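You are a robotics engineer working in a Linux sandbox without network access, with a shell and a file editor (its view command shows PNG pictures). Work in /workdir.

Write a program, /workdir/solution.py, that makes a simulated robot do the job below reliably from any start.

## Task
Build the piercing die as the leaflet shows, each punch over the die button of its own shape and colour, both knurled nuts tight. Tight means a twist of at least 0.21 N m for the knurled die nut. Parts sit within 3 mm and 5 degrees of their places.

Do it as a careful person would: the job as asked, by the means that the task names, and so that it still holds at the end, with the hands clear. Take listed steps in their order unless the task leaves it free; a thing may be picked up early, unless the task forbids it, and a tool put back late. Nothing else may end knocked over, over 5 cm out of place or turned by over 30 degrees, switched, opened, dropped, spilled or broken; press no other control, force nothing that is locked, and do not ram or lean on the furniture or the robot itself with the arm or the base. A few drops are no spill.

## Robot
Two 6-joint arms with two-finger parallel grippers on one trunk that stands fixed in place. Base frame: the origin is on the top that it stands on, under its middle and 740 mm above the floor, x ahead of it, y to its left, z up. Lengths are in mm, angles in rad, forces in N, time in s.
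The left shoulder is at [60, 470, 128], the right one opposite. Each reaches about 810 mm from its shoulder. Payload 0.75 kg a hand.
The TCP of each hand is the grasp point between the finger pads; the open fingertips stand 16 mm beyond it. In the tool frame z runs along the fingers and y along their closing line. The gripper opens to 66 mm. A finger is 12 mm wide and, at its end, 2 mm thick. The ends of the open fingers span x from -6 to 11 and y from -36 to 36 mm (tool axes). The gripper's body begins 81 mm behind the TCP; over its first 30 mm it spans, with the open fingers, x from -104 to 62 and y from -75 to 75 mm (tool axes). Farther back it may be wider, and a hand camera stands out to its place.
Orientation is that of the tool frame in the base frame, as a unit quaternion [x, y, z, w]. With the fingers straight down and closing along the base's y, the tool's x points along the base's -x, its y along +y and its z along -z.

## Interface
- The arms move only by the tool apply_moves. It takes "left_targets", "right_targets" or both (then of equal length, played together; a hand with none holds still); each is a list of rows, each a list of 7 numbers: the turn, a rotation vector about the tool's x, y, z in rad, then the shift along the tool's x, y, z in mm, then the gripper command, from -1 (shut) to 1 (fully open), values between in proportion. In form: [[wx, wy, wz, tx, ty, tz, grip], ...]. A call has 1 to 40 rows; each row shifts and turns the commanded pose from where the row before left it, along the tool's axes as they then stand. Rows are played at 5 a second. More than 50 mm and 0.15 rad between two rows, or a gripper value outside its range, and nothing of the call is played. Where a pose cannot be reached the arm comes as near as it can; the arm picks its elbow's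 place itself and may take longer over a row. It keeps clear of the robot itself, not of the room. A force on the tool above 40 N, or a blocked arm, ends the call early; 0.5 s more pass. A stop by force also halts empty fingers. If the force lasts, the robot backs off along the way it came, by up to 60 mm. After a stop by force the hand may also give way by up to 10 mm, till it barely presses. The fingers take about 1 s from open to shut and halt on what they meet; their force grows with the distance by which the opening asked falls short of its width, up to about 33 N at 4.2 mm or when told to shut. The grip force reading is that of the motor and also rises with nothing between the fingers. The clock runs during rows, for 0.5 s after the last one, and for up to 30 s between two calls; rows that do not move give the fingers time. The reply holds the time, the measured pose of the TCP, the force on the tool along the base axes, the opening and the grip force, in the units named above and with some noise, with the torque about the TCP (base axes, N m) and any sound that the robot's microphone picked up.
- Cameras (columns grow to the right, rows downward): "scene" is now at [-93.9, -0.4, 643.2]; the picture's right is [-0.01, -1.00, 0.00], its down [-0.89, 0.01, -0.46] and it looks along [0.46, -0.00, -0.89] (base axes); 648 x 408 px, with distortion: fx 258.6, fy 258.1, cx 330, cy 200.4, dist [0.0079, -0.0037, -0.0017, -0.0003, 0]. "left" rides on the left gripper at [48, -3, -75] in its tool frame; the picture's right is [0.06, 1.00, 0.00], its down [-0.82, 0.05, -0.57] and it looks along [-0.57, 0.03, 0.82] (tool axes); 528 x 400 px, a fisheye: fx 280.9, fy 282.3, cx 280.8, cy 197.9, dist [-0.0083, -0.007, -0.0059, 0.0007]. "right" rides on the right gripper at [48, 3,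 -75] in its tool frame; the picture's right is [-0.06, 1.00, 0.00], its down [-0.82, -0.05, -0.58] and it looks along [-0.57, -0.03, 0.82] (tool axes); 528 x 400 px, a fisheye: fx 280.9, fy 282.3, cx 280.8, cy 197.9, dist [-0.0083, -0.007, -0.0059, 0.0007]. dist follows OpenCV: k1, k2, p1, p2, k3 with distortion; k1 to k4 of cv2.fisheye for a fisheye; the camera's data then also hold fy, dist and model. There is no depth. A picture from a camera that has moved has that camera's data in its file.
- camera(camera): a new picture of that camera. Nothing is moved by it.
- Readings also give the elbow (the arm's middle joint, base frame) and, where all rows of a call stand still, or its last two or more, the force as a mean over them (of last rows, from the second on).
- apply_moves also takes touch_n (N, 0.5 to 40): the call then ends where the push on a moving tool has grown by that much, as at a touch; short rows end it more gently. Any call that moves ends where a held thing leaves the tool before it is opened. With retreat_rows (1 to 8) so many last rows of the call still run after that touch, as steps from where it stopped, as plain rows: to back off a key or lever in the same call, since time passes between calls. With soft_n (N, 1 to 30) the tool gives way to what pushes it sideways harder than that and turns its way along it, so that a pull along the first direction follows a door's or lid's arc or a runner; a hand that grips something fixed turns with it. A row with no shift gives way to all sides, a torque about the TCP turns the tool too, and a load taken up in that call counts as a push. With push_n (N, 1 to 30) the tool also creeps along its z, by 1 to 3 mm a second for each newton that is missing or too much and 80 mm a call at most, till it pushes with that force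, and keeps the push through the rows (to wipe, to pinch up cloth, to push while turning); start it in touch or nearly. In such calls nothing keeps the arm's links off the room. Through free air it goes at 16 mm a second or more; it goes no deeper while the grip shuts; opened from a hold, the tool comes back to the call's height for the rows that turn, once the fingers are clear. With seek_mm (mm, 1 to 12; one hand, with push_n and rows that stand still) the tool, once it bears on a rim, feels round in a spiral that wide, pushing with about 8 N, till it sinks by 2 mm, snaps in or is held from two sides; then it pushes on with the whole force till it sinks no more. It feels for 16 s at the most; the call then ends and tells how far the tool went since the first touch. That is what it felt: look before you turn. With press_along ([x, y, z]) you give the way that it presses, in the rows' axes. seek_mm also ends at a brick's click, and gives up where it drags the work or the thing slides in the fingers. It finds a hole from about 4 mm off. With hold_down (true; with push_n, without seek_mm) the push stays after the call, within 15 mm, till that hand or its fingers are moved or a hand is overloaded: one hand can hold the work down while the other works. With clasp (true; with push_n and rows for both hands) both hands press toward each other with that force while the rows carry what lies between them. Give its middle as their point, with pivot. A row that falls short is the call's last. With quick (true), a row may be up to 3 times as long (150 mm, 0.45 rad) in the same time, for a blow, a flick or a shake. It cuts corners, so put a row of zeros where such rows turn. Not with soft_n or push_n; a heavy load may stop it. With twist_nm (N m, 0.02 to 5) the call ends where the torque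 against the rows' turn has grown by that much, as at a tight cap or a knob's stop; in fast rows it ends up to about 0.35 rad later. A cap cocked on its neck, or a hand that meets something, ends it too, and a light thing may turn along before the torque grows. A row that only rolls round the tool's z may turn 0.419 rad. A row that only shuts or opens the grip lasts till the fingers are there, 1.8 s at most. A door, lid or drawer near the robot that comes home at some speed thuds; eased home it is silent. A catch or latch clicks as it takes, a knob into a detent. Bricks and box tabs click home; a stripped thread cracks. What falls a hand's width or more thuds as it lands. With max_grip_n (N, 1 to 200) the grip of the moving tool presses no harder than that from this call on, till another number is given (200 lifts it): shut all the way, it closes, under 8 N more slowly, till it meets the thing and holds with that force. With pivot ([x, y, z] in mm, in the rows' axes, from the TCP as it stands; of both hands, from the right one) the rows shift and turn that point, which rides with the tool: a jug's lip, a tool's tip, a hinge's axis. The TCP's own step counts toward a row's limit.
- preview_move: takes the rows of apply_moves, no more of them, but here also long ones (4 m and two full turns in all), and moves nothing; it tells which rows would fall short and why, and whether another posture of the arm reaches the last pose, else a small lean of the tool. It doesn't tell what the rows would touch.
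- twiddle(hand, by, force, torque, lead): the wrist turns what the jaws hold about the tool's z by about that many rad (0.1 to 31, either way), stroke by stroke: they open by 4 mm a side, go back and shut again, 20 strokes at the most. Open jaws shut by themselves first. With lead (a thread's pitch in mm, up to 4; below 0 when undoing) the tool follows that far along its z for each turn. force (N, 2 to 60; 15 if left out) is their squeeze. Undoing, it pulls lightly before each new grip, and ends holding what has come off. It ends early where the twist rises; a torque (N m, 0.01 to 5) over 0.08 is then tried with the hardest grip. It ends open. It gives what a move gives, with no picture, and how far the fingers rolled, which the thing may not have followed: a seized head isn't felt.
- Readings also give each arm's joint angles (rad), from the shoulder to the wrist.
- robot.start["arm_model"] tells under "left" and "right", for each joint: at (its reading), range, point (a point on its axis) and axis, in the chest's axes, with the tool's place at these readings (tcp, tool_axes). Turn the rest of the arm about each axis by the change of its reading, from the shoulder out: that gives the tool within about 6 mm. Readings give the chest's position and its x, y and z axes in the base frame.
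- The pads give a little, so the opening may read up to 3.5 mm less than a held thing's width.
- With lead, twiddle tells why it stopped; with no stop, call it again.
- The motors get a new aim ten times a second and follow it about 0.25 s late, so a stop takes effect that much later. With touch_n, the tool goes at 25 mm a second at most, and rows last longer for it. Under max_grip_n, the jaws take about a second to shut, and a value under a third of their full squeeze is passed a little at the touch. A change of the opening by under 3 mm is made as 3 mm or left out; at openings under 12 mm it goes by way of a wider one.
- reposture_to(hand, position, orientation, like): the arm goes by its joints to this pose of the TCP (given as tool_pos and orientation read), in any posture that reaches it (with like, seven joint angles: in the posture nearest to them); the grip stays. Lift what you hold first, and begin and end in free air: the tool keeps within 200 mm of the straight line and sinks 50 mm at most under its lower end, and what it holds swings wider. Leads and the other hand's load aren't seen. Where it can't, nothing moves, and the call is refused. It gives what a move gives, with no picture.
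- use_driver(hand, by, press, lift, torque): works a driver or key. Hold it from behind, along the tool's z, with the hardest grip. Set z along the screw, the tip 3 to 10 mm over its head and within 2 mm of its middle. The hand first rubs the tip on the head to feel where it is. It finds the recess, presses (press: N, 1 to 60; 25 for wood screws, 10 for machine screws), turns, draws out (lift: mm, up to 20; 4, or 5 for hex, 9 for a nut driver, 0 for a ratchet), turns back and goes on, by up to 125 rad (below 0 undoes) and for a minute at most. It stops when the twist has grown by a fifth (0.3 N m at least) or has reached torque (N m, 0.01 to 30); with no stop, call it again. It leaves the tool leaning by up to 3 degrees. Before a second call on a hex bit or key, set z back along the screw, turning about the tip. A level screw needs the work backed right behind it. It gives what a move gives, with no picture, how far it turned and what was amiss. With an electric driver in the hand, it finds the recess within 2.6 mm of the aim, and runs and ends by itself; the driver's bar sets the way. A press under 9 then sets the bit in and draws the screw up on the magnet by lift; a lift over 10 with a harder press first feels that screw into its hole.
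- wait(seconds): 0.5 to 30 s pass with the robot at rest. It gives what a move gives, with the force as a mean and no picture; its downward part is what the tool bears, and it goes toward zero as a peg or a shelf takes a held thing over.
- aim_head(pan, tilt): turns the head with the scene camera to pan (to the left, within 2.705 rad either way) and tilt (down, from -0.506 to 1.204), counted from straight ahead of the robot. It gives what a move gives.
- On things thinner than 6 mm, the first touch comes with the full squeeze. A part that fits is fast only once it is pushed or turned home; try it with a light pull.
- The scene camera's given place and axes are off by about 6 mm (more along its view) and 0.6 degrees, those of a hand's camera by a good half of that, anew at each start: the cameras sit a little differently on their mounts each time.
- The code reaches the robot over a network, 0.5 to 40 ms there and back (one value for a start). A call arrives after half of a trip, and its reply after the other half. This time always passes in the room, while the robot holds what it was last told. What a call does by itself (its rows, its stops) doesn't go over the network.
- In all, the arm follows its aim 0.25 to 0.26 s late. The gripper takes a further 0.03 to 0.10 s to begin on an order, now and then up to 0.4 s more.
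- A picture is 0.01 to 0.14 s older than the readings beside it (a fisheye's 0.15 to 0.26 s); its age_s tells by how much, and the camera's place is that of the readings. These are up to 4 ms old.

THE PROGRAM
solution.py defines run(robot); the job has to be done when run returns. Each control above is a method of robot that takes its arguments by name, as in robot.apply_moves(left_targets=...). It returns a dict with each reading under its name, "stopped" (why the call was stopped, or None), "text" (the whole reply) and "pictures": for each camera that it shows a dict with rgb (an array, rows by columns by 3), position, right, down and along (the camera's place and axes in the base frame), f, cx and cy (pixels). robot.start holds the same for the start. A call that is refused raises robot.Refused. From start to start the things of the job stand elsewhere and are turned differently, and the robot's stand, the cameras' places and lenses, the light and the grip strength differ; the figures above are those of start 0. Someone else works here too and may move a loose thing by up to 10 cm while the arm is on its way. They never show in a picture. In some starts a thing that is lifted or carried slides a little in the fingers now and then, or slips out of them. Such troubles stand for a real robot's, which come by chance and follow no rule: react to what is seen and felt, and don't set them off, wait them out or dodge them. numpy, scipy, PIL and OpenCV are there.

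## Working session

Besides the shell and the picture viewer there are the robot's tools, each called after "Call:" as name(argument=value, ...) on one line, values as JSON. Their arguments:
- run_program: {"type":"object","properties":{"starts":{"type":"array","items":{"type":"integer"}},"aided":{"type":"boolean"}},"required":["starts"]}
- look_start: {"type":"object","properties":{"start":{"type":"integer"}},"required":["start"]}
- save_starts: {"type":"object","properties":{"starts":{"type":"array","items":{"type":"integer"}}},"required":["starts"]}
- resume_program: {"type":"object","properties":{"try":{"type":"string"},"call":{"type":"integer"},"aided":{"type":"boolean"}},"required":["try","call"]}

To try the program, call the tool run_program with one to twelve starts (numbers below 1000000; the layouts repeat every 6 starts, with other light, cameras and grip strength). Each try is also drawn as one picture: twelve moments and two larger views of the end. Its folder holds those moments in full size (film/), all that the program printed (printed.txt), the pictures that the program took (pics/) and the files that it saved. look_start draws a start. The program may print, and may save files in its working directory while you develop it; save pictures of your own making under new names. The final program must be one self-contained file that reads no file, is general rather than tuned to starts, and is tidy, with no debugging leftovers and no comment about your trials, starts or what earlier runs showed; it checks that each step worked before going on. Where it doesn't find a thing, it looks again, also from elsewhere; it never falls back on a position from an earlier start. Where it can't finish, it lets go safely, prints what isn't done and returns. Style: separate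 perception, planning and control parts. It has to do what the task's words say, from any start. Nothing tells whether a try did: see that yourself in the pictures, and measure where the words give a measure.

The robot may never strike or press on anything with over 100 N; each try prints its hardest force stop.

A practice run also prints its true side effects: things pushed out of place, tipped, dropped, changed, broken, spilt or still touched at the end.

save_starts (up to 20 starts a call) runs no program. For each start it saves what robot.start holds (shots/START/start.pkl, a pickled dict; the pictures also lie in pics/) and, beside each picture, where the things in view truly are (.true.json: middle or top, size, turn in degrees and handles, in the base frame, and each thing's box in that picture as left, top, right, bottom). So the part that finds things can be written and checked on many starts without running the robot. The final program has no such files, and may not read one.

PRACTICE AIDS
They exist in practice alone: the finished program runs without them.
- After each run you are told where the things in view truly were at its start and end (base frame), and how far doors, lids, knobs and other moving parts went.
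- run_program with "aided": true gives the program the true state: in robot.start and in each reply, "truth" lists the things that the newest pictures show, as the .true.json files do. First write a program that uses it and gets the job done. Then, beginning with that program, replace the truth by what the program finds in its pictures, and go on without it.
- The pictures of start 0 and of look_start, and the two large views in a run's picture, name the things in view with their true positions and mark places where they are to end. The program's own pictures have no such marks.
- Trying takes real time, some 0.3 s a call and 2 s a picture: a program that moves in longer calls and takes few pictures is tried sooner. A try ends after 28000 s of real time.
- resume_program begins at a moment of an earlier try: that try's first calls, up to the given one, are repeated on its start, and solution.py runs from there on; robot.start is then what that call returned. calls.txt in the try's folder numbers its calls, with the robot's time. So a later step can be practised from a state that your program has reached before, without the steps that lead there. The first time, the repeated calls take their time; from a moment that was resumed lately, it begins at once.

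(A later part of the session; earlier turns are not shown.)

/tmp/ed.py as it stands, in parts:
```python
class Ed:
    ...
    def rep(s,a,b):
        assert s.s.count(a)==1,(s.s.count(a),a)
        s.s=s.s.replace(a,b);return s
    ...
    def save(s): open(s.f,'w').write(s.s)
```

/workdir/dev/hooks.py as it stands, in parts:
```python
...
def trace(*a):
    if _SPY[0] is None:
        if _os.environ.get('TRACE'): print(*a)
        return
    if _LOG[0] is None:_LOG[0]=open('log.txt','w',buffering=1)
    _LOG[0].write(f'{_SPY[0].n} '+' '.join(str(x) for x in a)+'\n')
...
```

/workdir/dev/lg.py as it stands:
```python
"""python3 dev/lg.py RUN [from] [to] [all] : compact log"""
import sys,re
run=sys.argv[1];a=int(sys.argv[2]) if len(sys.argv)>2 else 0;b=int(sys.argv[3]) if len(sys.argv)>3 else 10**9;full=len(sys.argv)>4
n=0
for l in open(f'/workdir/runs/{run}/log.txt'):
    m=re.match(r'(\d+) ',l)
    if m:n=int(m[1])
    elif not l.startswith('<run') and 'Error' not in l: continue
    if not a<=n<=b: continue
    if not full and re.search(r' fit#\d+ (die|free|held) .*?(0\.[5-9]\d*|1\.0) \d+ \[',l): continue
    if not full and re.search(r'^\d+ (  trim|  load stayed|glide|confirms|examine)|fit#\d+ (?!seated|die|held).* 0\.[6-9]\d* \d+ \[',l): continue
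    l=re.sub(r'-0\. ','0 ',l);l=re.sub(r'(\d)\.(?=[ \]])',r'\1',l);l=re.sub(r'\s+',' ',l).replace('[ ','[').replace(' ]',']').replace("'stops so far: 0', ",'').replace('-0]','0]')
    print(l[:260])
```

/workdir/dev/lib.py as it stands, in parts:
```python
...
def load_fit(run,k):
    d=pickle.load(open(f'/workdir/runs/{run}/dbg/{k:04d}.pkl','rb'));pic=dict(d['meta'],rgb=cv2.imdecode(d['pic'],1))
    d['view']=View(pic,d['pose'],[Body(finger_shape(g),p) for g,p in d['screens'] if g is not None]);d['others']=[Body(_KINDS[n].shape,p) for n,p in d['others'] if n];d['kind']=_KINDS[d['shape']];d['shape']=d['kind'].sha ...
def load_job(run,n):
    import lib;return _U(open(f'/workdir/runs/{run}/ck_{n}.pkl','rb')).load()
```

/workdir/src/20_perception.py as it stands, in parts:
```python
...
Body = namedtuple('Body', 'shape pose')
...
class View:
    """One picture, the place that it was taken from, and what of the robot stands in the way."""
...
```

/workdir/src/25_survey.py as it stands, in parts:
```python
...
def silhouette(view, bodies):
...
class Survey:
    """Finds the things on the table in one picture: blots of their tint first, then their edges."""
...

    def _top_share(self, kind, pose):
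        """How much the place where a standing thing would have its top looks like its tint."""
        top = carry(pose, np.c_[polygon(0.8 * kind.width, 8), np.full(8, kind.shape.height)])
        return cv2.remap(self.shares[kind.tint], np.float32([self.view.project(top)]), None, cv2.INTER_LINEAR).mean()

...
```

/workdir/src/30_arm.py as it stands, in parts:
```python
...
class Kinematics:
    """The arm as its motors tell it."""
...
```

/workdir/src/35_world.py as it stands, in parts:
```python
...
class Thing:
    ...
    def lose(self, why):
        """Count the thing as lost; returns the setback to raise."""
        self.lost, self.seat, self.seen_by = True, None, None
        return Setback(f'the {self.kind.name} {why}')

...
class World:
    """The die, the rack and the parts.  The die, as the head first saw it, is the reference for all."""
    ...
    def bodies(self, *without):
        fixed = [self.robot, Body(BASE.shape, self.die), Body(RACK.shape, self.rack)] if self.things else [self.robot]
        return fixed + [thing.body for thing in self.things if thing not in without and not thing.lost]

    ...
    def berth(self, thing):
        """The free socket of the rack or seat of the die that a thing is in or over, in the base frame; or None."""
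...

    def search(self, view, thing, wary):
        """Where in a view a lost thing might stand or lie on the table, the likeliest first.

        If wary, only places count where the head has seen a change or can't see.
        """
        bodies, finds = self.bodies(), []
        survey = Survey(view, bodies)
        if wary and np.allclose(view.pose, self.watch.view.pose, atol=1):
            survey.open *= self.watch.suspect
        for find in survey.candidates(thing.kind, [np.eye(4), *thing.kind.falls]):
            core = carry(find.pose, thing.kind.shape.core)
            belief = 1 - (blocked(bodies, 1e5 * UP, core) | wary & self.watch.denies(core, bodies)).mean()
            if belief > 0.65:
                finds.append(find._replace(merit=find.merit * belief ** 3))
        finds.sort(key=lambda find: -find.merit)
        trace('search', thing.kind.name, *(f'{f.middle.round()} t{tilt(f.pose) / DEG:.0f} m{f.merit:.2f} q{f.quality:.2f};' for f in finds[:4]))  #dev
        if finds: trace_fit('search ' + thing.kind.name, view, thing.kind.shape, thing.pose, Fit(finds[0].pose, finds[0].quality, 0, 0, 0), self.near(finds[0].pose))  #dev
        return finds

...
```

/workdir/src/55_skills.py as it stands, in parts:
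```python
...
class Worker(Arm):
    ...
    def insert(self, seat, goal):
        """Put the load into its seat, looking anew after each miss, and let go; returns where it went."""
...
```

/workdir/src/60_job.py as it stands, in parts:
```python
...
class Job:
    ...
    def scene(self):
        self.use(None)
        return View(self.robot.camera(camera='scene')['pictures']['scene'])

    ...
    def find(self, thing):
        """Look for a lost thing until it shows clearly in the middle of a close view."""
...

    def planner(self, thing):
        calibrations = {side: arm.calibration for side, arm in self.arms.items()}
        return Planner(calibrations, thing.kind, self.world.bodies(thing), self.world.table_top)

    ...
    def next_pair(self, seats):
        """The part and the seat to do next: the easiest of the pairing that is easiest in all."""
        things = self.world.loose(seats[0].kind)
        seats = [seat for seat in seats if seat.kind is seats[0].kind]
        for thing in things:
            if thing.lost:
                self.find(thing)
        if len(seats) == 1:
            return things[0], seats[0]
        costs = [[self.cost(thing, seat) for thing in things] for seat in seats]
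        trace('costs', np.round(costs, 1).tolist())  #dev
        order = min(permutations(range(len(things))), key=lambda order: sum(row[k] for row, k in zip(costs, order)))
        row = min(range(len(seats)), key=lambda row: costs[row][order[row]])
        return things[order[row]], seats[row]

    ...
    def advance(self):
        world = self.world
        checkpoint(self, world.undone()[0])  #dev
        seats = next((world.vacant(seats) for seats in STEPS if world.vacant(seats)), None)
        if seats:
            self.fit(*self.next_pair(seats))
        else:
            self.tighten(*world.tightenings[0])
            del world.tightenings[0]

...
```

```bash
cd /workdir && cat dev/ed.py && python3 - <<'E'
import sys;sys.path.insert(0,'dev')
from ed import Ed
e=Ed('src/25_survey.py')
e.rep('''    def _top_share(self, kind, pose):''','''    def misses(self, kind, pose, others):
        """Whether the place of a thing is in plain view and does not have its tint."""
        place = silhouette(self.view, [Body(kind.shape, pose)]) * (1 - silhouette(self.view, others))
        return place.sum() > 60 and np.average(self.shares[kind.tint], weights=place) < 0.27

    def _top_share(self, kind, pose):''')
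e.save()
e=Ed('src/35_world.py')
e.rep('''    def search(self, view, thing, wary):''','''    def recount(self, view):
        """Count those loose things as lost that the head no longer sees in their places."""
        survey = Survey(view)
        for thing in self.things:
            if not (thing.seat or thing.lost) and survey.misses(thing.kind, thing.pose, self.bodies(thing)):
                trace('RECOUNT', thing.kind.name)  #dev
                thing.lose('has been moved')

    def search(self, view, thing, wary):''')
e.save()
e=Ed('src/60_job.py')
e.rep('''        for thing in things:
            if thing.lost:
                self.find(thing)
        if len(seats) == 1:''','''        if len(seats) == 1:''')
e.rep('''    def planner(self, thing):''','''    def muster(self):
        """If anything is lost, see what else has been moved, and find it all."""
        if any(thing.lost for thing in self.world.things):
            self.world.recount(self.scene())
        for thing in self.world.things:
            if thing.lost:
                self.find(thing)

    def planner(self, thing):''')
e.rep('''        seats = next((world.vacant''','''        self.muster()
        seats = next((world.vacant''')
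e.save()
E
cat > /tmp/a.py <<'E'
import sys;sys.path.insert(0,'dev')
from lib import *
for n in range(30):
    st=pickle.load(open(f'/workdir/shots/{n}/start.pkl','rb'))
    v=View(st['pictures']['scene']);W=World([Kinematics(st,s).shoulder for s in('left','right')]);W.survey(v);S=Survey(v)
    r=[]
    for t in W.things:
        place=silhouette(v,[t.body])*(1-silhouette(v,W.bodies(t)))
        if place.sum()>60: r.append((round(float(np.average(S.shares[t.kind.tint],weights=place)),2),t.kind.name))
    print(n,sorted(r)[:2],[t.kind.name for t in W.things if t.lost],end=' | ')
E
time python3 /tmp/a.py
```

```text
class Ed:
    def __init__(s,f): s.f='/workdir/src/'+f;s.s=open(s.f).read()
    def rep(s,a,b):
        assert s.s.count(a)==1,(s.s.count(a),a)
        s.s=s.s.replace(a,b);return s
    def cut(s,a,b,new):
        i=s.s.index(a);j=s.s.index(b,i) if b else len(s.s)
        s.s=s.s[:i]+new+s.s[j:];return s
    def save(s): open(s.f,'w').write(s.s)
0 [(0.51, 'diamond button'), (0.61, 'nut')] [] | 1 [(0.55, 'diamond button'), (0.58, 'top shoe')] [] | 2 [(0.35, 'pillar'), (0.4, 'pillar')] [] | 3 [(0.36, 'pillar'), (0.47, 'diamond button')] [] | 4 [(0.42, 'pillar'), (0.55, 'pillar')] [] | 5 [(0.37, 'pillar'), (0.42, 'nut')] [] | 6 [(0.59, 'diamond button'), (0.64, 'nut')] [] | 7 [(0.63, 'diamond button'), (0.65, 'nut')] [] | 8 [(0.29, 'pillar'), (0.37, 'diamond button')] [] | 9 [(0.4, 'pillar'), (0.43, 'diamond button')] [] | 10 [(0.29, 'pillar'), (0.4, 'pillar')] [] | 11 [(0.42, 'pillar'), (0.47, 'pillar')] [] | 12 [(0.59, 'diamond button'), (0.6, 'nut')] [] | 13 [(0.62, 'top shoe'), (0.63, 'diamond button')] [] | 14 [(0.3, 'pillar'), (0.38, 'pillar')] [] | 15 [(0.32, 'pillar'), (0.36, 'diamond button')] [] | 16 [(0.37, 'pillar'), (0.48, 'pillar')] [] | 17 [(0.32,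 'pillar'), (0.33, 'pillar')] [] | 18 [(0.6, 'diamond button'), (0.67, 'nut')] [] | 19 [(0.38, 'top shoe'), (0.6, 'diamond button')] [] | 20 [(0.4, 'pillar'), (0.41, 'diamond button')] [] | 21 [(0.35, 'pillar'), (0.39, 'pillar')] [] | 22 [(0.38, 'pillar'), (0.41, 'pillar')] [] | 23 [(0.49, 'pillar'), (0.62, 'nut')] [] | 24 [(0.5, 'diamond button'), (0.6, 'nut')] [] | 25 [(0.6, 'diamond button'), (0.64, 'nut')] [] | 26 [(0.3, 'pillar'), (0.31, 'pillar')] [] | 27 [(0.32, 'pillar'), (0.45, 'diamond button')] [] | 28 [(0.35, 'pillar'), (0.44, 'pillar')] [] | 29 [(0.39, 'pillar'), (0.51, 'pillar')] [] | Traceback (most recent call last):
  File "<stdin>", line 3, in <module>
  File "/workdir/dev/ed.py", line 2, in __init__
    def __init__(s,f): s.f='/workdir/src/'+f;s.s=open(s.f).read()
                                                 ~~~~^^^^^
FileNotFoundError: [Errno 2] No such file or directory: '/workdir/src/src/25_survey.py'

real	3m5.093s
user	3m0.099s
sys	0m1.388s
```

```bash
cd /workdir && python3 - <<'E'
import sys;sys.path.insert(0,'dev')
from ed import Ed
e=Ed('25_survey.py')
e.rep('''    def _top_share(self, kind, pose):''','''    def misses(self, kind, pose, others):
        """Whether the place of a thing is in plain view and does not have its tint."""
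        place = silhouette(self.view, [Body(kind.shape, pose)]) * (1 - silhouette(self.view, others))
        return place.sum() > 60 and np.average(self.shares[kind.tint], weights=place) < 0.26

    def _top_share(self, kind, pose):''')
e.save()
e=Ed('35_world.py')
e.rep('''    def search(self, view, thing, wary):''','''    def recount(self, view):
        """Count those things on the table as lost that the head no longer sees in their places."""
        survey = Survey(view)
        for thing in self.things:
            on_table = not (thing.seat or thing.lost or self.berth(thing))
            if on_table and survey.misses(thing.kind, thing.pose, self.bodies(thing)):
                trace('RECOUNT', thing.kind.name)  #dev
                thing.lose('has been moved')

    def search(self, view, thing, wary):''')
e.save()
e=Ed('60_job.py')
e.rep('''        for thing in things:
            if thing.lost:
                self.find(thing)
        if len(seats) == 1:''','''        if len(seats) == 1:''')
e.rep('''    def planner(self, thing):''','''    def muster(self):
        """If anything is lost, see what else has been moved, and find it all."""
        if any(thing.lost for thing in self.world.things):
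            self.world.recount(self.scene())
        for thing in self.world.things:
            if thing.lost:
                self.find(thing)

    def planner(self, thing):''')
e.rep('''        seats = next((world.vacant''','''        self.muster()
        seats = next((world.vacant''')
e.save()
E
cat > /tmp/a.py <<'E'
import sys;sys.path.insert(0,'dev')
from lib import *
import os;os.environ['TRACE']='1'
W=load_job('024_start13',288).world;th=next(t for t in W.things if t.lost)
W.recount(load_fit('024_start13',57)['view']);print([t.kind.name for t in W.things if t.lost])
for k in (57,63,66):
    v=load_fit('024_start13',k)['view']
    for t in W.things:
        if t.lost: W.search(v,t,False)
E
python3 /tmp/a.py; python3 dev/build.py dev
```

```text
RECOUNT round button
['round button', 'diamond punch']
search round button [ 208. -243.   10.] t0 m0.78 q0.88; [ 209. -241.   12.] t90 m0.57 q0.73; [ 204. -242.   12.] t90 m0.53 q0.69; [ 198. -342.   12.] t90 m0.11 q0.49;
search diamond punch [ 169. -225.    9.] t83 m0.38 q0.85; [ 163. -219.   25.] t0 m0.35 q0.60; [ 167. -224.    9.] t83 m0.25 q0.56; [-89.  63.  25.] t0 m0.16 q0.46;
search round button [ 207. -239.   10.] t0 m0.76 q0.85; [ 204. -237.   12.] t90 m0.51 q0.65; [ 204. -237.   12.] t90 m0.48 q0.61; [  53. -187.   12.] t90 m0.00 q0.00;
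search diamond punch [ 168. -222.    9.] t83 m0.41 q0.80; [ 153. -209.   25.] t0 m0.26 q0.40; [ 172. -226.    9.] t83 m0.25 q0.50; [ 186. -241.   25.] t0 m0.13 q0.32;
search round button [ 206. -238.   10.] t0 m0.76 q0.84; [ 205. -241.   12.] t90 m0.40 q0.50; [ 204. -237.   12.] t90 m0.38 q0.48; [  55. -182.   10.] t0 m0.06 q0.20;
search diamond punch [ 168. -221.    9.] t83 m0.47 q0.87; [ 170. -224.    9.] t83 m0.29 q0.53; [ 153. -209.   25.] t0 m0.20 q0.31; [ 171. -236.   25.] t0 m0.10 q0.24;
```

Call:
run_program(starts=[17,18,19,20])

```text
start 17: the program ran to its end; ended at 2198 s after 1862 calls; force stops 0; side effects: none; picture: runs/025_start17/film.png
truly, at the start (base frame, mm): die pillar middle [230.0, 305.0, 56.0], turned -90.0 degrees; die pillar middle [230.0, 267.0, 56.0], turned -90.0 degrees; round die button middle [130.0, 223.0, 10.0], turned -88.0 degrees; diamond die button middle [165.0, 109.0, 10.0], turned -118.0 degrees; cross die button middle [172.0, 165.0, 10.0], turned -122.0 degrees; bronze stripper middle [34.0, 195.0, 5.0], turned -76.0 degrees; pillar spring middle [77.0, 63.0, 23.0], turned -88.0 degrees; pillar spring middle [44.0, -78.0, 23.0], turned -71.0 degrees; punch plate middle [147.0, -305.0, 23.0], turned -75.0 degrees; round piercing punch middle [230.0, 185.0, 30.0], turned -90.0 degrees; diamond piercing punch middle [230.0, 143.0, 30.0], turned -90.0 degrees; cross piercing punch middle [230.0, 227.0, 30.0], turned -90.0 degrees; top shoe middle [270.0, -261.0, 17.0], turned -104.0 degrees; knurled die nut middle [24.0, -179.0, 10.0], turned 85.0 degrees; knurled die nut middle [29.0, -316.0, 10.0], turned 109.0 degrees; leaflet middle [472.0, -13.0, 133.0], turned -85.0 degrees
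truly, at the end (base frame, mm): die pillar middle [159.0, -135.0, 55.0], turned -120.0 degrees; die pillar middle [160.0, 35.0, 55.0], turned -90.0 degrees; bronze stripper middle [160.0, -50.0, 40.0], turned -90.0 degrees; pillar spring middle [160.0, 35.0, 45.0], turned -164.0 degrees; pillar spring middle [159.0, -135.0, 45.0], turned -71.0 degrees; punch plate middle [160.0, -51.0, 90.0], turned -90.0 degrees; top shoe middle [159.0, -51.0, 105.0], turned -91.0 degrees; knurled die nut middle [159.0, -109.0, 110.0], turned 68.0 degrees; knurled die nut middle [160.0, 7.0, 110.0], turned 4.0 degrees; screw carton middle [545.0, 410.0, 30.0], turned -85.0 degrees; leaflet middle [472.0, -13.0, 133.0], turned -85.0 degrees
The die is built and both nuts are tight.
END 1862 5188s

start 18: the program ran to its end; ended at 2183 s after 1843 calls; force stops 1, the hardest at 40 N; side effects: none; picture: runs/025_start18/film.png
truly, at the start (base frame, mm): die pillar middle [70.0, -305.0, 56.0], turned 90.0 degrees; die pillar middle [70.0, -267.0, 56.0], turned 90.0 degrees; round die button middle [134.0, -205.0, 10.0], turned 123.0 degrees; diamond die button middle [208.0, -89.0, 10.0], turned 66.0 degrees; cross die button middle [173.0, -305.0, 10.0], turned 85.0 degrees; bronze stripper middle [289.0, -172.0, 5.0], turned 91.0 degrees; pillar spring middle [338.0, 41.0, 23.0], turned 91.0 degrees; pillar spring middle [279.0, 132.0, 23.0], turned 81.0 degrees; punch plate middle [198.0, 310.0, 23.0], turned 90.0 degrees; round piercing punch middle [70.0, -185.0, 30.0], turned 90.0 degrees; diamond piercing punch middle [70.0, -143.0, 30.0], turned 90.0 degrees; cross piercing punch middle [70.0, -227.0, 30.0], turned 90.0 degrees; top shoe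 middle [55.0, 223.0, 17.0], turned 61.0 degrees; knurled die nut middle [268.0, 208.0, 10.0], turned -95.0 degrees; knurled die nut middle [286.0, 266.0, 10.0], turned -121.0 degrees
truly, at the end (base frame, mm): die pillar middle [141.0, 135.0, 55.0], turned -127.0 degrees; die pillar middle [139.0, -35.0, 55.0], turned 75.0 degrees; bronze stripper middle [140.0, 50.0, 40.0], turned 90.0 degrees; pillar spring middle [140.0, -35.0, 45.0], turned 60.0 degrees; pillar spring middle [140.0, 135.0, 45.0], turned 62.0 degrees; punch plate middle [140.0, 50.0, 90.0], turned 89.0 degrees; top shoe middle [140.0, 50.0, 105.0], turned 89.0 degrees; knurled die nut middle [139.0, -8.0, 110.0], turned -162.0 degrees; knurled die nut middle [141.0, 108.0, 110.0], turned -154.0 degrees
Setback: the stripper has slipped out of the fingers.
The die is built and both nuts are tight.
END 1843 5330s

start 19: the program ran to its end; ended at 830 s after 651 calls; force stops 0; side effects: none; picture: runs/025_start19/film.png
truly, at the start (base frame, mm): die pillar middle [70.0, -305.0, 56.0], turned 90.0 degrees; die pillar middle [70.0, -267.0, 56.0], turned 90.0 degrees; round die button middle [179.0, -224.0, 10.0], turned 52.0 degrees; diamond die button middle [145.0, -102.0, 10.0], turned 89.0 degrees; cross die button middle [160.0, -306.0, 10.0], turned 62.0 degrees; bronze stripper middle [275.0, -155.0, 5.0], turned 86.0 degrees; pillar spring middle [163.0, -159.0, 23.0], turned 69.0 degrees; pillar spring middle [249.0, 83.0, 23.0], turned 55.0 degrees; punch plate middle [167.0, 314.0, 23.0], turned 89.0 degrees; round piercing punch middle [70.0, -185.0, 30.0], turned 90.0 degrees; diamond piercing punch middle [70.0, -143.0, 30.0], turned 90.0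 degrees; cross piercing punch middle [70.0, -227.0, 30.0], turned 90.0 degrees; top shoe middle [70.0, 223.0, 17.0], turned 67.0 degrees; knurled die nut middle [262.0, 244.0, 10.0], turned -105.0 degrees; knurled die nut middle [332.0, 199.0, 10.0], turned -89.0 degrees
truly, at the end (base frame, mm): die pillar middle [125.0, 13.0, 40.0], turned 8.0 degrees; die pillar middle [140.0, 135.0, 55.0], turned -77.0 degrees; round die button middle [197.0, -242.0, 10.0], turned -30.0 degrees; diamond die button middle [145.0, -102.0, 10.0], turned 89.0 degrees; cross die button middle [160.0, -306.0, 10.0], turned 62.0 degrees; bronze stripper middle [275.0, -155.0, 5.0], turned 86.0 degrees; pillar spring middle [163.0, -159.0, 23.0], turned 69.0 degrees; pillar spring middle [249.0, 83.0, 23.0], turned 55.0 degrees; punch plate middle [167.0, 314.0, 23.0], turned 89.0 degrees; round piercing punch middle [70.0, -185.0, 30.0], turned 90.0 degrees; diamond piercing punch middle [70.0, -143.0, 30.0], turned 90.0 degrees; cross piercing punch middle [70.0, -227.0, 30.0], turned 90.0 degrees; top shoe middle [70.0, 223.0, 17.0], turned 67.0 degrees; knurled die nut middle [262.0, 244.0, 10.0], turned -105.0 degrees; knurled die nut middle [332.0, 199.0, 10.0], turned -89.0 degrees
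Setback: the round button has slid too far in the fingers.
Setback: the round button has slid too far in the fingers.
Setback: the round button has slid too far in the fingers.
Setback: the round button has slid too far in the fingers.
Setback: the round button has slid too far in the fingers.
Setback: the round button has slid too far in the fingers.
Giving up: the round button has slid too far in the fingers.
Not done: fitting the round button, fitting the diamond button, fitting the cross button, fitting the stripper, fitting the spring, fitting the spring, fitting the punch plate, fitting the round punch, fitting the diamond punch, fitting the cross punch, fitting the top shoe, fitting the nut, fitting the nut, tightening the nuts.
END 651 1020s

start 20: the program ran to its end; ended at 2398 s after 1998 calls; force stops 1, the hardest at 40 N; side effects: none; picture: runs/025_start20/film.png
truly, at the start (base frame, mm): die pillar middle [230.0, 355.0, 56.0], turned -90.0 degrees; die pillar middle [230.0, 317.0, 56.0], turned -90.0 degrees; round die button middle [163.0, 139.0, 10.0], turned -96.0 degrees; diamond die button middle [177.0, 193.0, 10.0], turned -79.0 degrees; cross die button middle [18.0, 322.0, 10.0], turned -57.0 degrees; bronze stripper middle [75.0, 268.0, 5.0], turned -95.0 degrees; pillar spring middle [69.0, 114.0, 23.0], turned -97.0 degrees; pillar spring middle [18.0, 115.0, 23.0], turned -87.0 degrees; punch plate middle [126.0, -244.0, 23.0], turned -78.0 degrees; round piercing punch middle [230.0, 235.0, 30.0], turned -90.0 degrees; diamond piercing punch middle [230.0, 193.0, 30.0], turned -90.0 degrees; cross piercing punch middle [230.0, 277.0, 30.0], turned -90.0 degrees; top shoe middle [277.0, -192.0, 17.0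], turned -112.0 degrees; knurled die nut middle [-20.0, -106.0, 10.0], turned 52.0 degrees; knurled die nut middle [48.0, -305.0, 10.0], turned 84.0 degrees; screw carton middle [545.0, 460.0, 30.0], turned -85.0 degrees
truly, at the end (base frame, mm): die pillar middle [159.0, -85.0, 55.0], turned -136.0 degrees; die pillar middle [160.0, 85.0, 55.0], turned -87.0 degrees; bronze stripper middle [160.0, 0.0, 40.0], turned -90.0 degrees; pillar spring middle [160.0, 85.0, 45.0], turned -146.0 degrees; pillar spring middle [160.0, -85.0, 45.0], turned -72.0 degrees; punch plate middle [160.0, 0.0, 90.0], turned -91.0 degrees; top shoe middle [160.0, -1.0, 105.0], turned -91.0 degrees; knurled die nut middle [161.0, 58.0, 110.0], turned 26.0 degrees; knurled die nut middle [159.0, -58.0, 110.0], turned 83.0 degrees; screw carton middle [545.0, 460.0, 30.0], turned -85.0 degrees; leaflet middle [485.0, 66.0, 133.0], turned -96.0 degrees
Setback: the round punch has slipped out of the fingers.
The die is built and both nuts are tight.
END 1998 5163s
```

```bash
cd /workdir; python3 dev/lg.py 025_start19 50 330 | cut -c1-220 | head -150
```

```text
61 pins [197.67 65.97] 
61 CHECKPOINT fitting the pillar robot 82s real 96s 
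61 costs [[3.4, 0.0], [8.1, 3.5]] 
62 leg pillar right final 3.4 [70.2 -313.9 89 0 0 59.9] 
76 grasp [0 0.62 0.12] [0 0.1 -0.2] lead [-5 8 0 12 -2 -10] F [0 -2 8] 
78 gap 15.2 
120 lined [0.26 0.58 1.18] [-1 0 -0.1] lead [2 18 4 16 -7 -5] F [-2 -15 10] 
123 sunk [1.01 0.97 -5.56] [-1.6 0 -0.4] lead [3 25 9 18 -5 -9] F [-1 -12 15] 
126 down [0.33 -0.62 -2.86] [-0.9 0.1 -0.4] lead [4 30 11 19 -5 -1] F [0 -2 20] 
128 load WIDE [0.32, 0.27, 0.39, 0.64] [-2.9 0.5 -9.7 0 -10.2 0] 
128 HOME? [7.5 -4.3 -12.3 -4.6 -7.9 -0.4] 
128 MISS 0 
194 lined [-0.21 -0.12 -1.41] [-0.6 1.4 0] lead [-2 -6 1 10 -2 -3] F [-1 -8 -1] 
196 sunk [-0.41 -2.07 -5.64] [-1.1 1.5 0] lead [-2 2 -4 10 0 -3] F [0 2 5] 
198 down [-0.49 -2.95 -6.62] [-0.8 0 -0.1] lead [1 0 -4 4 3 -5] F [1 2 4] 
200 HOME? [-2.4 2.1 -6.7 0.4 0.7 -0.1] 
205 fit#32 seated pillar 0.51 122 [-0.2 -1.9 0 0.2 0 0] 
205 fit#33 free pillar 0.38 28 [-0.3 -3.8 -1.1 4 -0.4 0] 
205 CHECKPOINT fitting the pillar robot 253s real 315s 
206 leg pillar right final 3.5 [69.1 -274.6 74.5 -18.3 -14 -103.9] 
219 grasp [0.12 0.19 -0.26] [0.2 -0.3 0] lead [-5 -28 5 9 2 -3] F [0 13 -2] 
221 gap 15.0 
232 load SLID [0.58, 0.72, 0.77] [0 0.1 -2.5 0 0 0] 
262 lined [0.44 1.19 6.54] [-0.1 -0.5 -0.2] lead [-2 -21 5 12 -13 -3] F [-1 -12 -1] 
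268 sunk [0.77 3.89 2.77] [0.2 -0.5 -0.2] lead [-2 1 8 12 -2 -3] F [1 4 9] 
269 rubbed 1.5 
270 sunk [0.49 3.37 2.69] [0 -0.2 -0.3] lead [0 1 13 8 -8 -3] F [-1 -8 8] 
270 MISS 0 
276 load SLID [0.54, 0.69, 0.74] [0 0 -1.6 0 0 0] 
302 lined [0.69 2.08 7.08] [-0.1 -0.9 -0.1] lead [-3 -21 7 12 -11 -4] F [1 0 1] 
310 sunk [1.06 4.55 1.01] [-0.1 -0.9 -0.1] lead [-3 2 15 12 -3 -4] F [3 18 15] 
311 rubbed 1.5 
312 sunk [0.91 5.39 0.8] [-0.1 -0.8 -0.3] lead [-3 2 21 12 -6 -7] F [3 20 16] 
312 MISS 1 
318 load SLID [0.61, 0.73, 0.73] [0 -0.1 1.2 0 0 0] 
```

View /workdir/runs/025_start19/film.png

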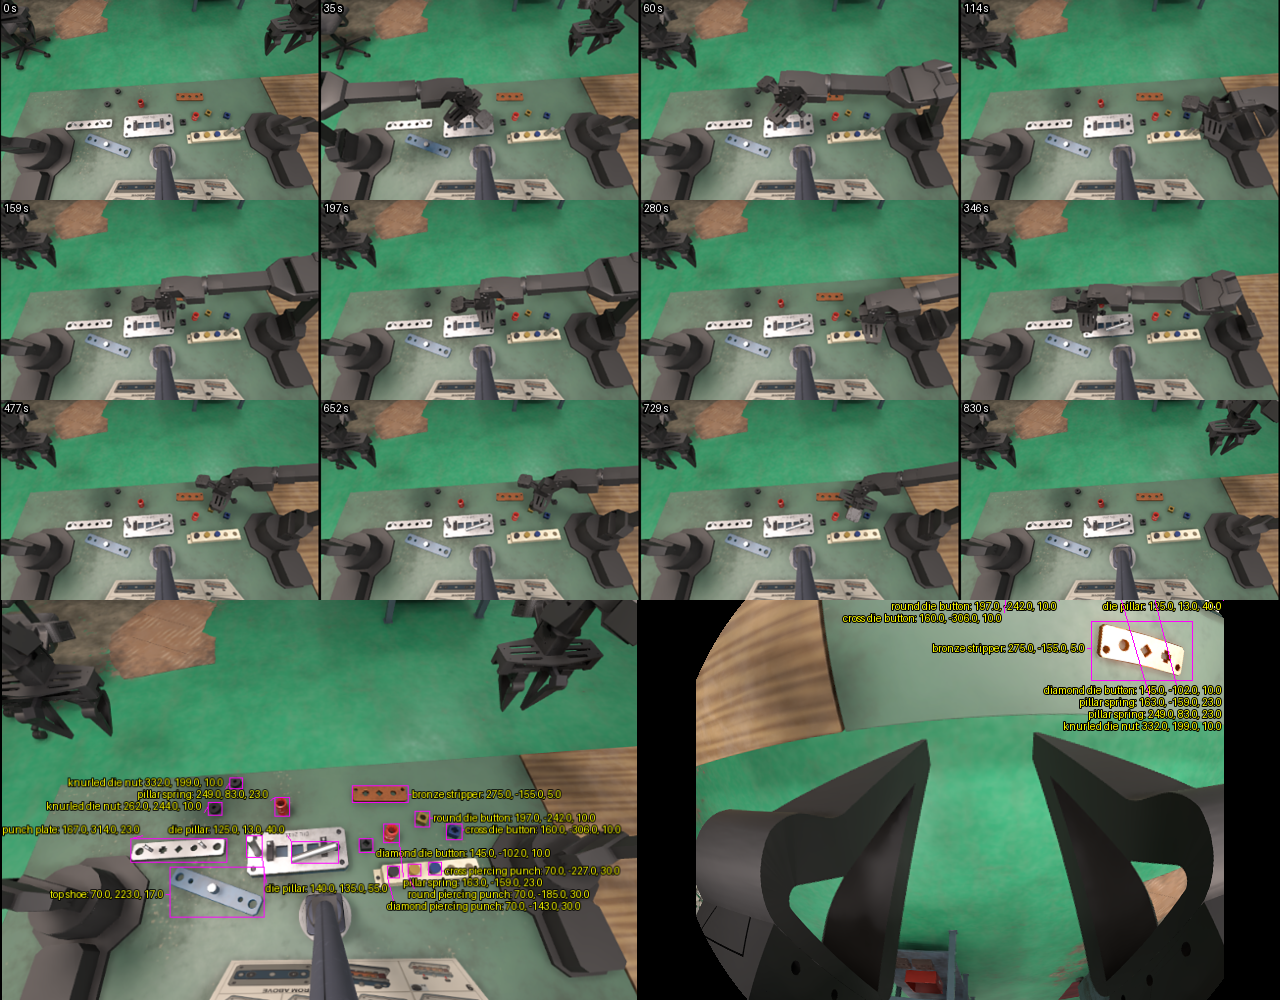

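```bash
cd /workdir && python3 dev/lg.py 025_start19 0 206 all | grep -v trim | cut -c1-200 | head -120; cat dev/fits2.py
```

```text
14 fit#1 die 0.87 584 [-3.8 0.9 -2.2 -1.7 -0.1 -2.6] 
17 fit#2 die 0.85 593 [0.4 -0.1 0.2 -0.1 0 0] 
20 fit#3 die 0.8 609 [-0.7 -0.5 0.1 0 -0.2 0] 
23 fit#4 die 0.75 627 [0.1 -0.7 1.1 -0.1 -0.2 -0.1] 
26 fit#5 die 0.88 554 [-0.3 0.4 0.1 0 0.1 0] 
29 fit#6 die 0.9 571 [0.2 0.2 0.1 -0.1 -0.1 0] 
32 fit#7 die 0.88 437 [-0.1 0.1 0.1 0 0 -0.1] 
32 pins [96.3 29.03] 
43 fit#8 die 0.9 591 [0.4 12.3 -1.9 0.2 0.2 -3.3] 
46 fit#9 die 0.84 602 [-0.8 0.6 0.6 -0.2 0.6 -0.2] 
49 fit#10 die 0.89 596 [0.2 0.8 -0.2 -0.2 -0.2 -0.1] 
52 fit#11 die 0.88 622 [0 0.1 -0.4 0 -0.2 -0.1] 
55 fit#12 die 0.91 539 [-0.6 -0.2 0.2 0 -0.1 -0.1] 
58 fit#13 die 0.91 563 [-0.1 0.3 0.2 0 0 0.1] 
61 fit#14 die 0.88 434 [-0.2 0.4 -0.1 0 -0.1 0] 
61 pins [197.67 65.97] 
61 CHECKPOINT fitting the pillar robot 82s real 96s 
61 costs [[3.4, 0.0], [8.1, 3.5]] 
62 leg pillar right final 3.4 [70.2 -313.9 89 0 0 59.9] 
66 fit#15 pillar 0.93 122 [0.5 0.1 -0.3 0 -0.1 0] 
68 fit#16 pillar 0.93 129 [-0.2 0 0.3 -0.1 -0.1 0] 
72 fit#17 pillar 0.86 144 [0 0.2 0.5 -0.2 -0.1 0] 
76 grasp [0 0.62 0.12] [0 0.1 -0.2] lead [-5 8 0 12 -2 -10] F [0 -2 8] 
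78 gap 15.2 
79 load stayed [0.73, 0.72, 0.71] [-0.3 -0.3 0 0 0 0] 
79 fit#18 held pillar 0.73 129 [0.2 -0.4 0 0 0 0] 
80 glide -4.0 [0.12 -1.58 -24.07] [-0.2 0 0] lead [-4 -17 -11 10 0 -6] F [1 6 -13] 
81 glide -4.0 [-0.22 0.2 -17.94] [0 0 0] lead [-3 -19 -12 10 4 -9] F [0 4 -13] 
82 glide -4.0 [-0.03 0.48 -11.75] [0.3 0 0] lead [-5 -16 -16 9 8 -8] F [-3 4 -11] 
83 glide -4.0 [-0.02 0.36 -5] [0.1 0 0] lead [-5 -16 -15 9 8 -8] F [1 5 -11] 
84 glide -4.0 [0.02 0.38 -0.05] [0.2 0 0] lead [-5 -14 -17 9 9 -8] F [1 5 -11] 
88 load stayed [0.52, 0.57, 0.57] [0 -0.4 0 -0.1 0 0] 
88 fit#19 held pillar 0.52 178 [0.4 0 0 0 -0.1 0] 
88 fit#20 die 0.88 367 [0.1 0.1 -0.1 0 0 0] 
93 load stayed [0.51, 0.58, 0.59] [0 -0.4 0 0 0 0] 
93 fit#21 held pillar 0.51 175 [0.4 0 0 0 0 0] 
93 fit#22 die 0.86 411 [0.1 0.2 0 0 0 0] 
98 load stayed [0.5, 0.49, 0.54] [0 0 0 -0.1 0 0] 
98 fit#23 held pillar 0.5 179 [0 0 0 0 -0.1 0] 
98 fit#24 die 0.86 412 [-0.2 -0.3 -1.2 -0.1 0 0] 
120 lined [0.26 0.58 1.18] [-1 0 -0.1] lead [2 18 4 16 -7 -5] F [-2 -15 10] 
123 sunk [1.01 0.97 -5.56] [-1.6 0 -0.4] lead [3 25 9 18 -5 -9] F [-1 -12 15] 
124 glide -4.0 [0.67 1.12 12.84] [0.4 -0.4 -0.1] lead [3 -17 14 18 -14 -8] F [4 14 11] 
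125 glide -4.0 [0.65 1.58 5.85] [0.1 -0.1 0.2] lead [5 32 11 19 -3 -4] F [1 1 21] 
126 glide -4.0 [-0.18 -1.1 -0.86] [-0.9 0.1 -0.2] lead [4 30 11 19 -5 -1] F [0 -2 20] 
126 down [0.33 -0.62 -2.86] [-0.9 0.1 -0.4] lead [4 30 11 19 -5 -1] F [0 -2 20] 
128 load WIDE [0.32, 0.27, 0.39, 0.64] [-2.9 0.5 -9.7 0 -10.2 0] 
128 fit#25 held pillar 0.64 118 [-0.4 0.9 -9.6 10.2 -0.1 0] 
128 fit#26 die 0.69 455 [-0.1 0 0.4 0 0 0] 
128 HOME? [7.5 -4.3 -12.3 -4.6 -7.9 -0.4] 
128 MISS 0 
129 glide -4.0 [-1.29 -2.06 -33.03] [-0.4 0.1 0] lead [0 -34 2 16 3 -5] F [3 12 -3] 
130 glide 0.0 [-2.08 -2.98 -33.31] [-0.6 0.2 0] lead [0 -45 2 7 0 -5] F [2 11 -7] 
131 glide 4.0 [-1.8 -0.89 -33.2] [-0.2 0.2 -0.1] lead [0 -26 -12 13 -8 -5] F [0 -5 -4] 
132 glide 8.0 [-2.31 2.75 -30.84] [0.4 0.3 -0.1] lead [0 -34 -8 9 -8 -5] F [0 -2 -7] 
133 glide -4.0 [-1.72 -2.53 -30.84] [-0.7 0.2 0] lead [0 -35 -7 8 1 -5] F [0 -3 -8] 
134 glide 0.0 [-1.05 -0.28 -30.24] [-0.3 0 0] lead [-1 -45 -6 6 -10 -5] F [2 7 -8] 
135 glide 4.0 [-1.6 1.86 -30.32] [0.1 0.1 0] lead [-1 -30 -7 14 -4 -5] F [0 -3 -7] 
136 glide 8.0 [-1.58 5.06 -27.97] [0.6 0.1 0] lead [-1 -38 -2 11 -6 -5] F [0 -4 -8] 
137 glide -4.0 [-0.96 -1.5 -27.86] [-0.7 0 0.2] lead [-1 -35 -2 10 5 -3] F [2 11 -4] 
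138 glide 0.0 [-0.63 -2.51 -27.84] [-0.9 -0.1 0.1] lead [-1 -44 -2 10 1 2] F [2 13 -6] 
139 glide 4.0 [-1.26 1.29 -28.05] [-0.2 0 0.1] lead [-1 -33 -3 16 -10 -5] F [3 2 -4] 
140 glide 8.0 [-2.36 4.57 -26.46] [0.4 0.2 0] lead [-2 -40 -2 11 -7 -5] F [0 0 -6] 
141 glide 12.0 [-2.46 5.68 -25.21] [0.6 0 0.1] lead [-4 -48 -7 13 -2 -8] F [1 2 -11] 
142 glide 16.0 [-2.55 8.4 -18.19] [1.3 0 0] lead [-4 -46 -5 11 -5 -7] F [1 6 -9] 
143 glide -4.0 [-3.02 -2.09 -17.84] [-0.7 0.4 0] lead [-7 -35 -4 11 0 -13] F [-1 -4 -9] 
144 glide 0.0 [-0.64 -0.44 -17.9] [-0.4 -0.1 -0.3] lead [-8 -45 -4 11 -9 -7] F [1 6 -8] 
145 glide 4.0 [-1.48 1.26 -17.67] [-0.1 0 0] lead [-2 -31 -6 16 -9 -8] F [0 -5 -6] 
146 glide 8.0 [-2.03 4.31 -15.28] [0.4 0.2 -0.1] lead [-1 -38 -2 11 -8 -7] F [1 6 -5] 
147 glide -4.0 [-1.89 -2.28 -15.24] [-0.9 0.1 0.1] lead [-2 -35 -2 7 1 -5] F [1 2 -7] 
148 glide 0.0 [-0.67 1.34 -15.55] [-0.2 -0.1 0.1] lead [-5 -46 -2 9 -2 -9] F [3 15 -4] 
149 glide 4.0 [-1.12 3.23 -15.38] [0.2 -0.1 0.1] lead [-2 -33 -3 16 -5 -6] F [2 6 -3] 
150 glide 8.0 [-1.49 5.22 -13.7] [0.5 0 0.1] lead [-2 -40 -1 13 -5 -5] F [0 -2 -9] 
151 glide 12.0 [-2.64 5.66 -12.74] [0.6 0.3 0] lead [-2 -48 -7 9 -2 -6] F [1 4 -9] 
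152 glide 16.0 [-2.39 8.55 -8.03] [1.2 0.1 0] lead [-3 -51 -6 11 -1 -8] F [2 2 -10] 
153 glide -4.0 [-3.09 -1.61 -8.02] [-0.7 0.5 0.5] lead [-7 -35 -6 10 2 -3] F [-1 -1 -7] 
154 glide 0.0 [-1.71 -1.97 -7.78] [-0.8 0.3 -0.1] lead [-6 -46 -6 6 1 1] F [0 6 -8] 
155 glide 4.0 [-3.22 2.17 -7.84] [0 0.4 -0.1] lead [-2 -33 -4 9 -8 -8] F [0 2 -3] 
156 glide 8.0 [-3.19 3.65 -7.92] [0.3 0.2 0] lead [-3 -40 -8 11 -3 -7] F [2 7 -5] 
157 glide 12.0 [-2.61 7.11 -3.84] [1 0.1 0.1] lead [-4 -43 -5 12 -2 -6] F [3 15 -3] 
158 glide -4.0 [-3.39 -1.63 -4] [-0.7 0.4 0.2] lead [-8 -28 -5 11 0 -9] F [-2 -5 -7] 
159 glide 0.0 [0.63 1.52 -3.63] [0 -0.2 -0.1] lead [-6 -34 -4 10 -6 -1] F [-1 1 -5] 
160 glide 4.0 [-0.93 3.16 -3.86] [0.3 -0.1 0.1] lead [-2 -32 -6 17 -2 -6] F [1 -4 -7] 
161 glide 8.0 [-1.54 4.44 -3.03] [0.4 0 0.1] lead [-2 -40 -6 14 -3 -6] F [0 -4 -8] 
162 glide 12.0 [-1.74 6.67 -1.24] [0.8 0 0.1] lead [-2 -47 -6 13 0 -6] F [0 1 -10] 
163 glide -4.0 [-3.02 0.35 -1.23] [-0.4 0.3 0] lead [-7 -24 -7 11 5 -11] F [0 2 -3] 
164 glide 0.0 [-1.57 -1.67 -1.29] [-0.8 0.4 0] lead [-8 -27 -6 11 -1 -12] F [-3 -8 -8] 
165 glide 4.0 [-2.61 2.66 -1.29] [0 0.1 0.1] lead [-3 -34 -2 13 -9 -6] F [2 4 -3] 
166 glide 8.0 [-3.41 5.42 -1.09] [0.6 0.3 0] lead [-3 -41 -6 9 0 -6] F [2 12 -3] 
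167 glide 12.0 [-2.33 6.81 0.35] [0.8 0.1 0.1] lead [-3 -49 -5 11 -1 -6] F [0 1 -10] 
173 load stayed [0.6, 0.61, 0.67] [0 0 0 0 0 0] 
173 fit#27 held pillar 0.6 171 [0 0 0 0 0 0] 
173 fit#28 die 0.75 409 [0 0.2 0.1 0 0 0] 
194 lined [-0.21 -0.12 -1.41] [-0.6 1.4 0] lead [-2 -6 1 10 -2 -3] F [-1 -8 -1] 
196 sunk [-0.41 -2.07 -5.64] [-1.1 1.5 0] lead [-2 2 -4 10 0 -3] F [0 2 5] 
197 glide -4.0 [-1.92 -1.13 6.72] [-0.3 0.2 0] lead [0 -53 8 3 -7 -1] F [5 24 -1] 
198 glide -4.0 [-0.27 -1.95 -4.62] [-0.8 0 -0.1] lead [1 0 -4 4 3 -5] F [1 2 4] 
198 down [-0.49 -2.95 -6.62] [-0.8 0 -0.1] lead [1 0 -4 4 3 -5] F [1 2 4] 
200 load stayed [0.6, 0.6, 0.62] [0 0 0 0 0 0] 
200 fit#29 held pillar 0.6 128 [0 0 0 0 0 0] 
200 fit#30 die 0.77 406 [0 0.4 0.3 0.1 0 0] 
200 HOME? [-2.4 2.1 -6.7 0.4 0.7 -0.1] 
205 fit#31 die 0.85 561 [-0.1 0 0 0 0 0] 
205 fit#32 seated pillar 0.51 122 [-0.2 -1.9 0 0.2 0 0] 
205 fit#33 free pillar 0.38 28 [-0.3 -3.8 -1.1 4 -0.4 0] 
205 CHECKPOINT fitting the pillar robot 253s real 315s 
206 leg pillar right final 3.5 [69.1 -274.6 74.5 -18.3 -14 -103.9] 
"""python3 dev/fits2.py size cols RUN:k,k RUN:k ... -> pics/m.png  (full uncropped-scale window round the thing; prefix r = raw)"""
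import sys;sys.path.insert(0,'/workdir/dev')
from lib import *
size=int(sys.argv[1]);ims=[]
for a in sys.argv[3:]:
    run,ks=a.split(':');run=run if '_' in run else '018_start'+run
    for k in ks.split(','):
        d=load_fit(run,int(k));ims.append(put(crop(d['view'],Body(d['shape'],d['fit']),d['others'],size,25),f"{run[-1]}:{k} {d['tag']} {d['q']:.2f}"))
tile(ims,int(sys.argv[2]))
```

```bash
cd /workdir && python3 dev/fits2.py 400 4 025_start19:18,19,21,23,25,27,29,32
```

```text
(no output)
```

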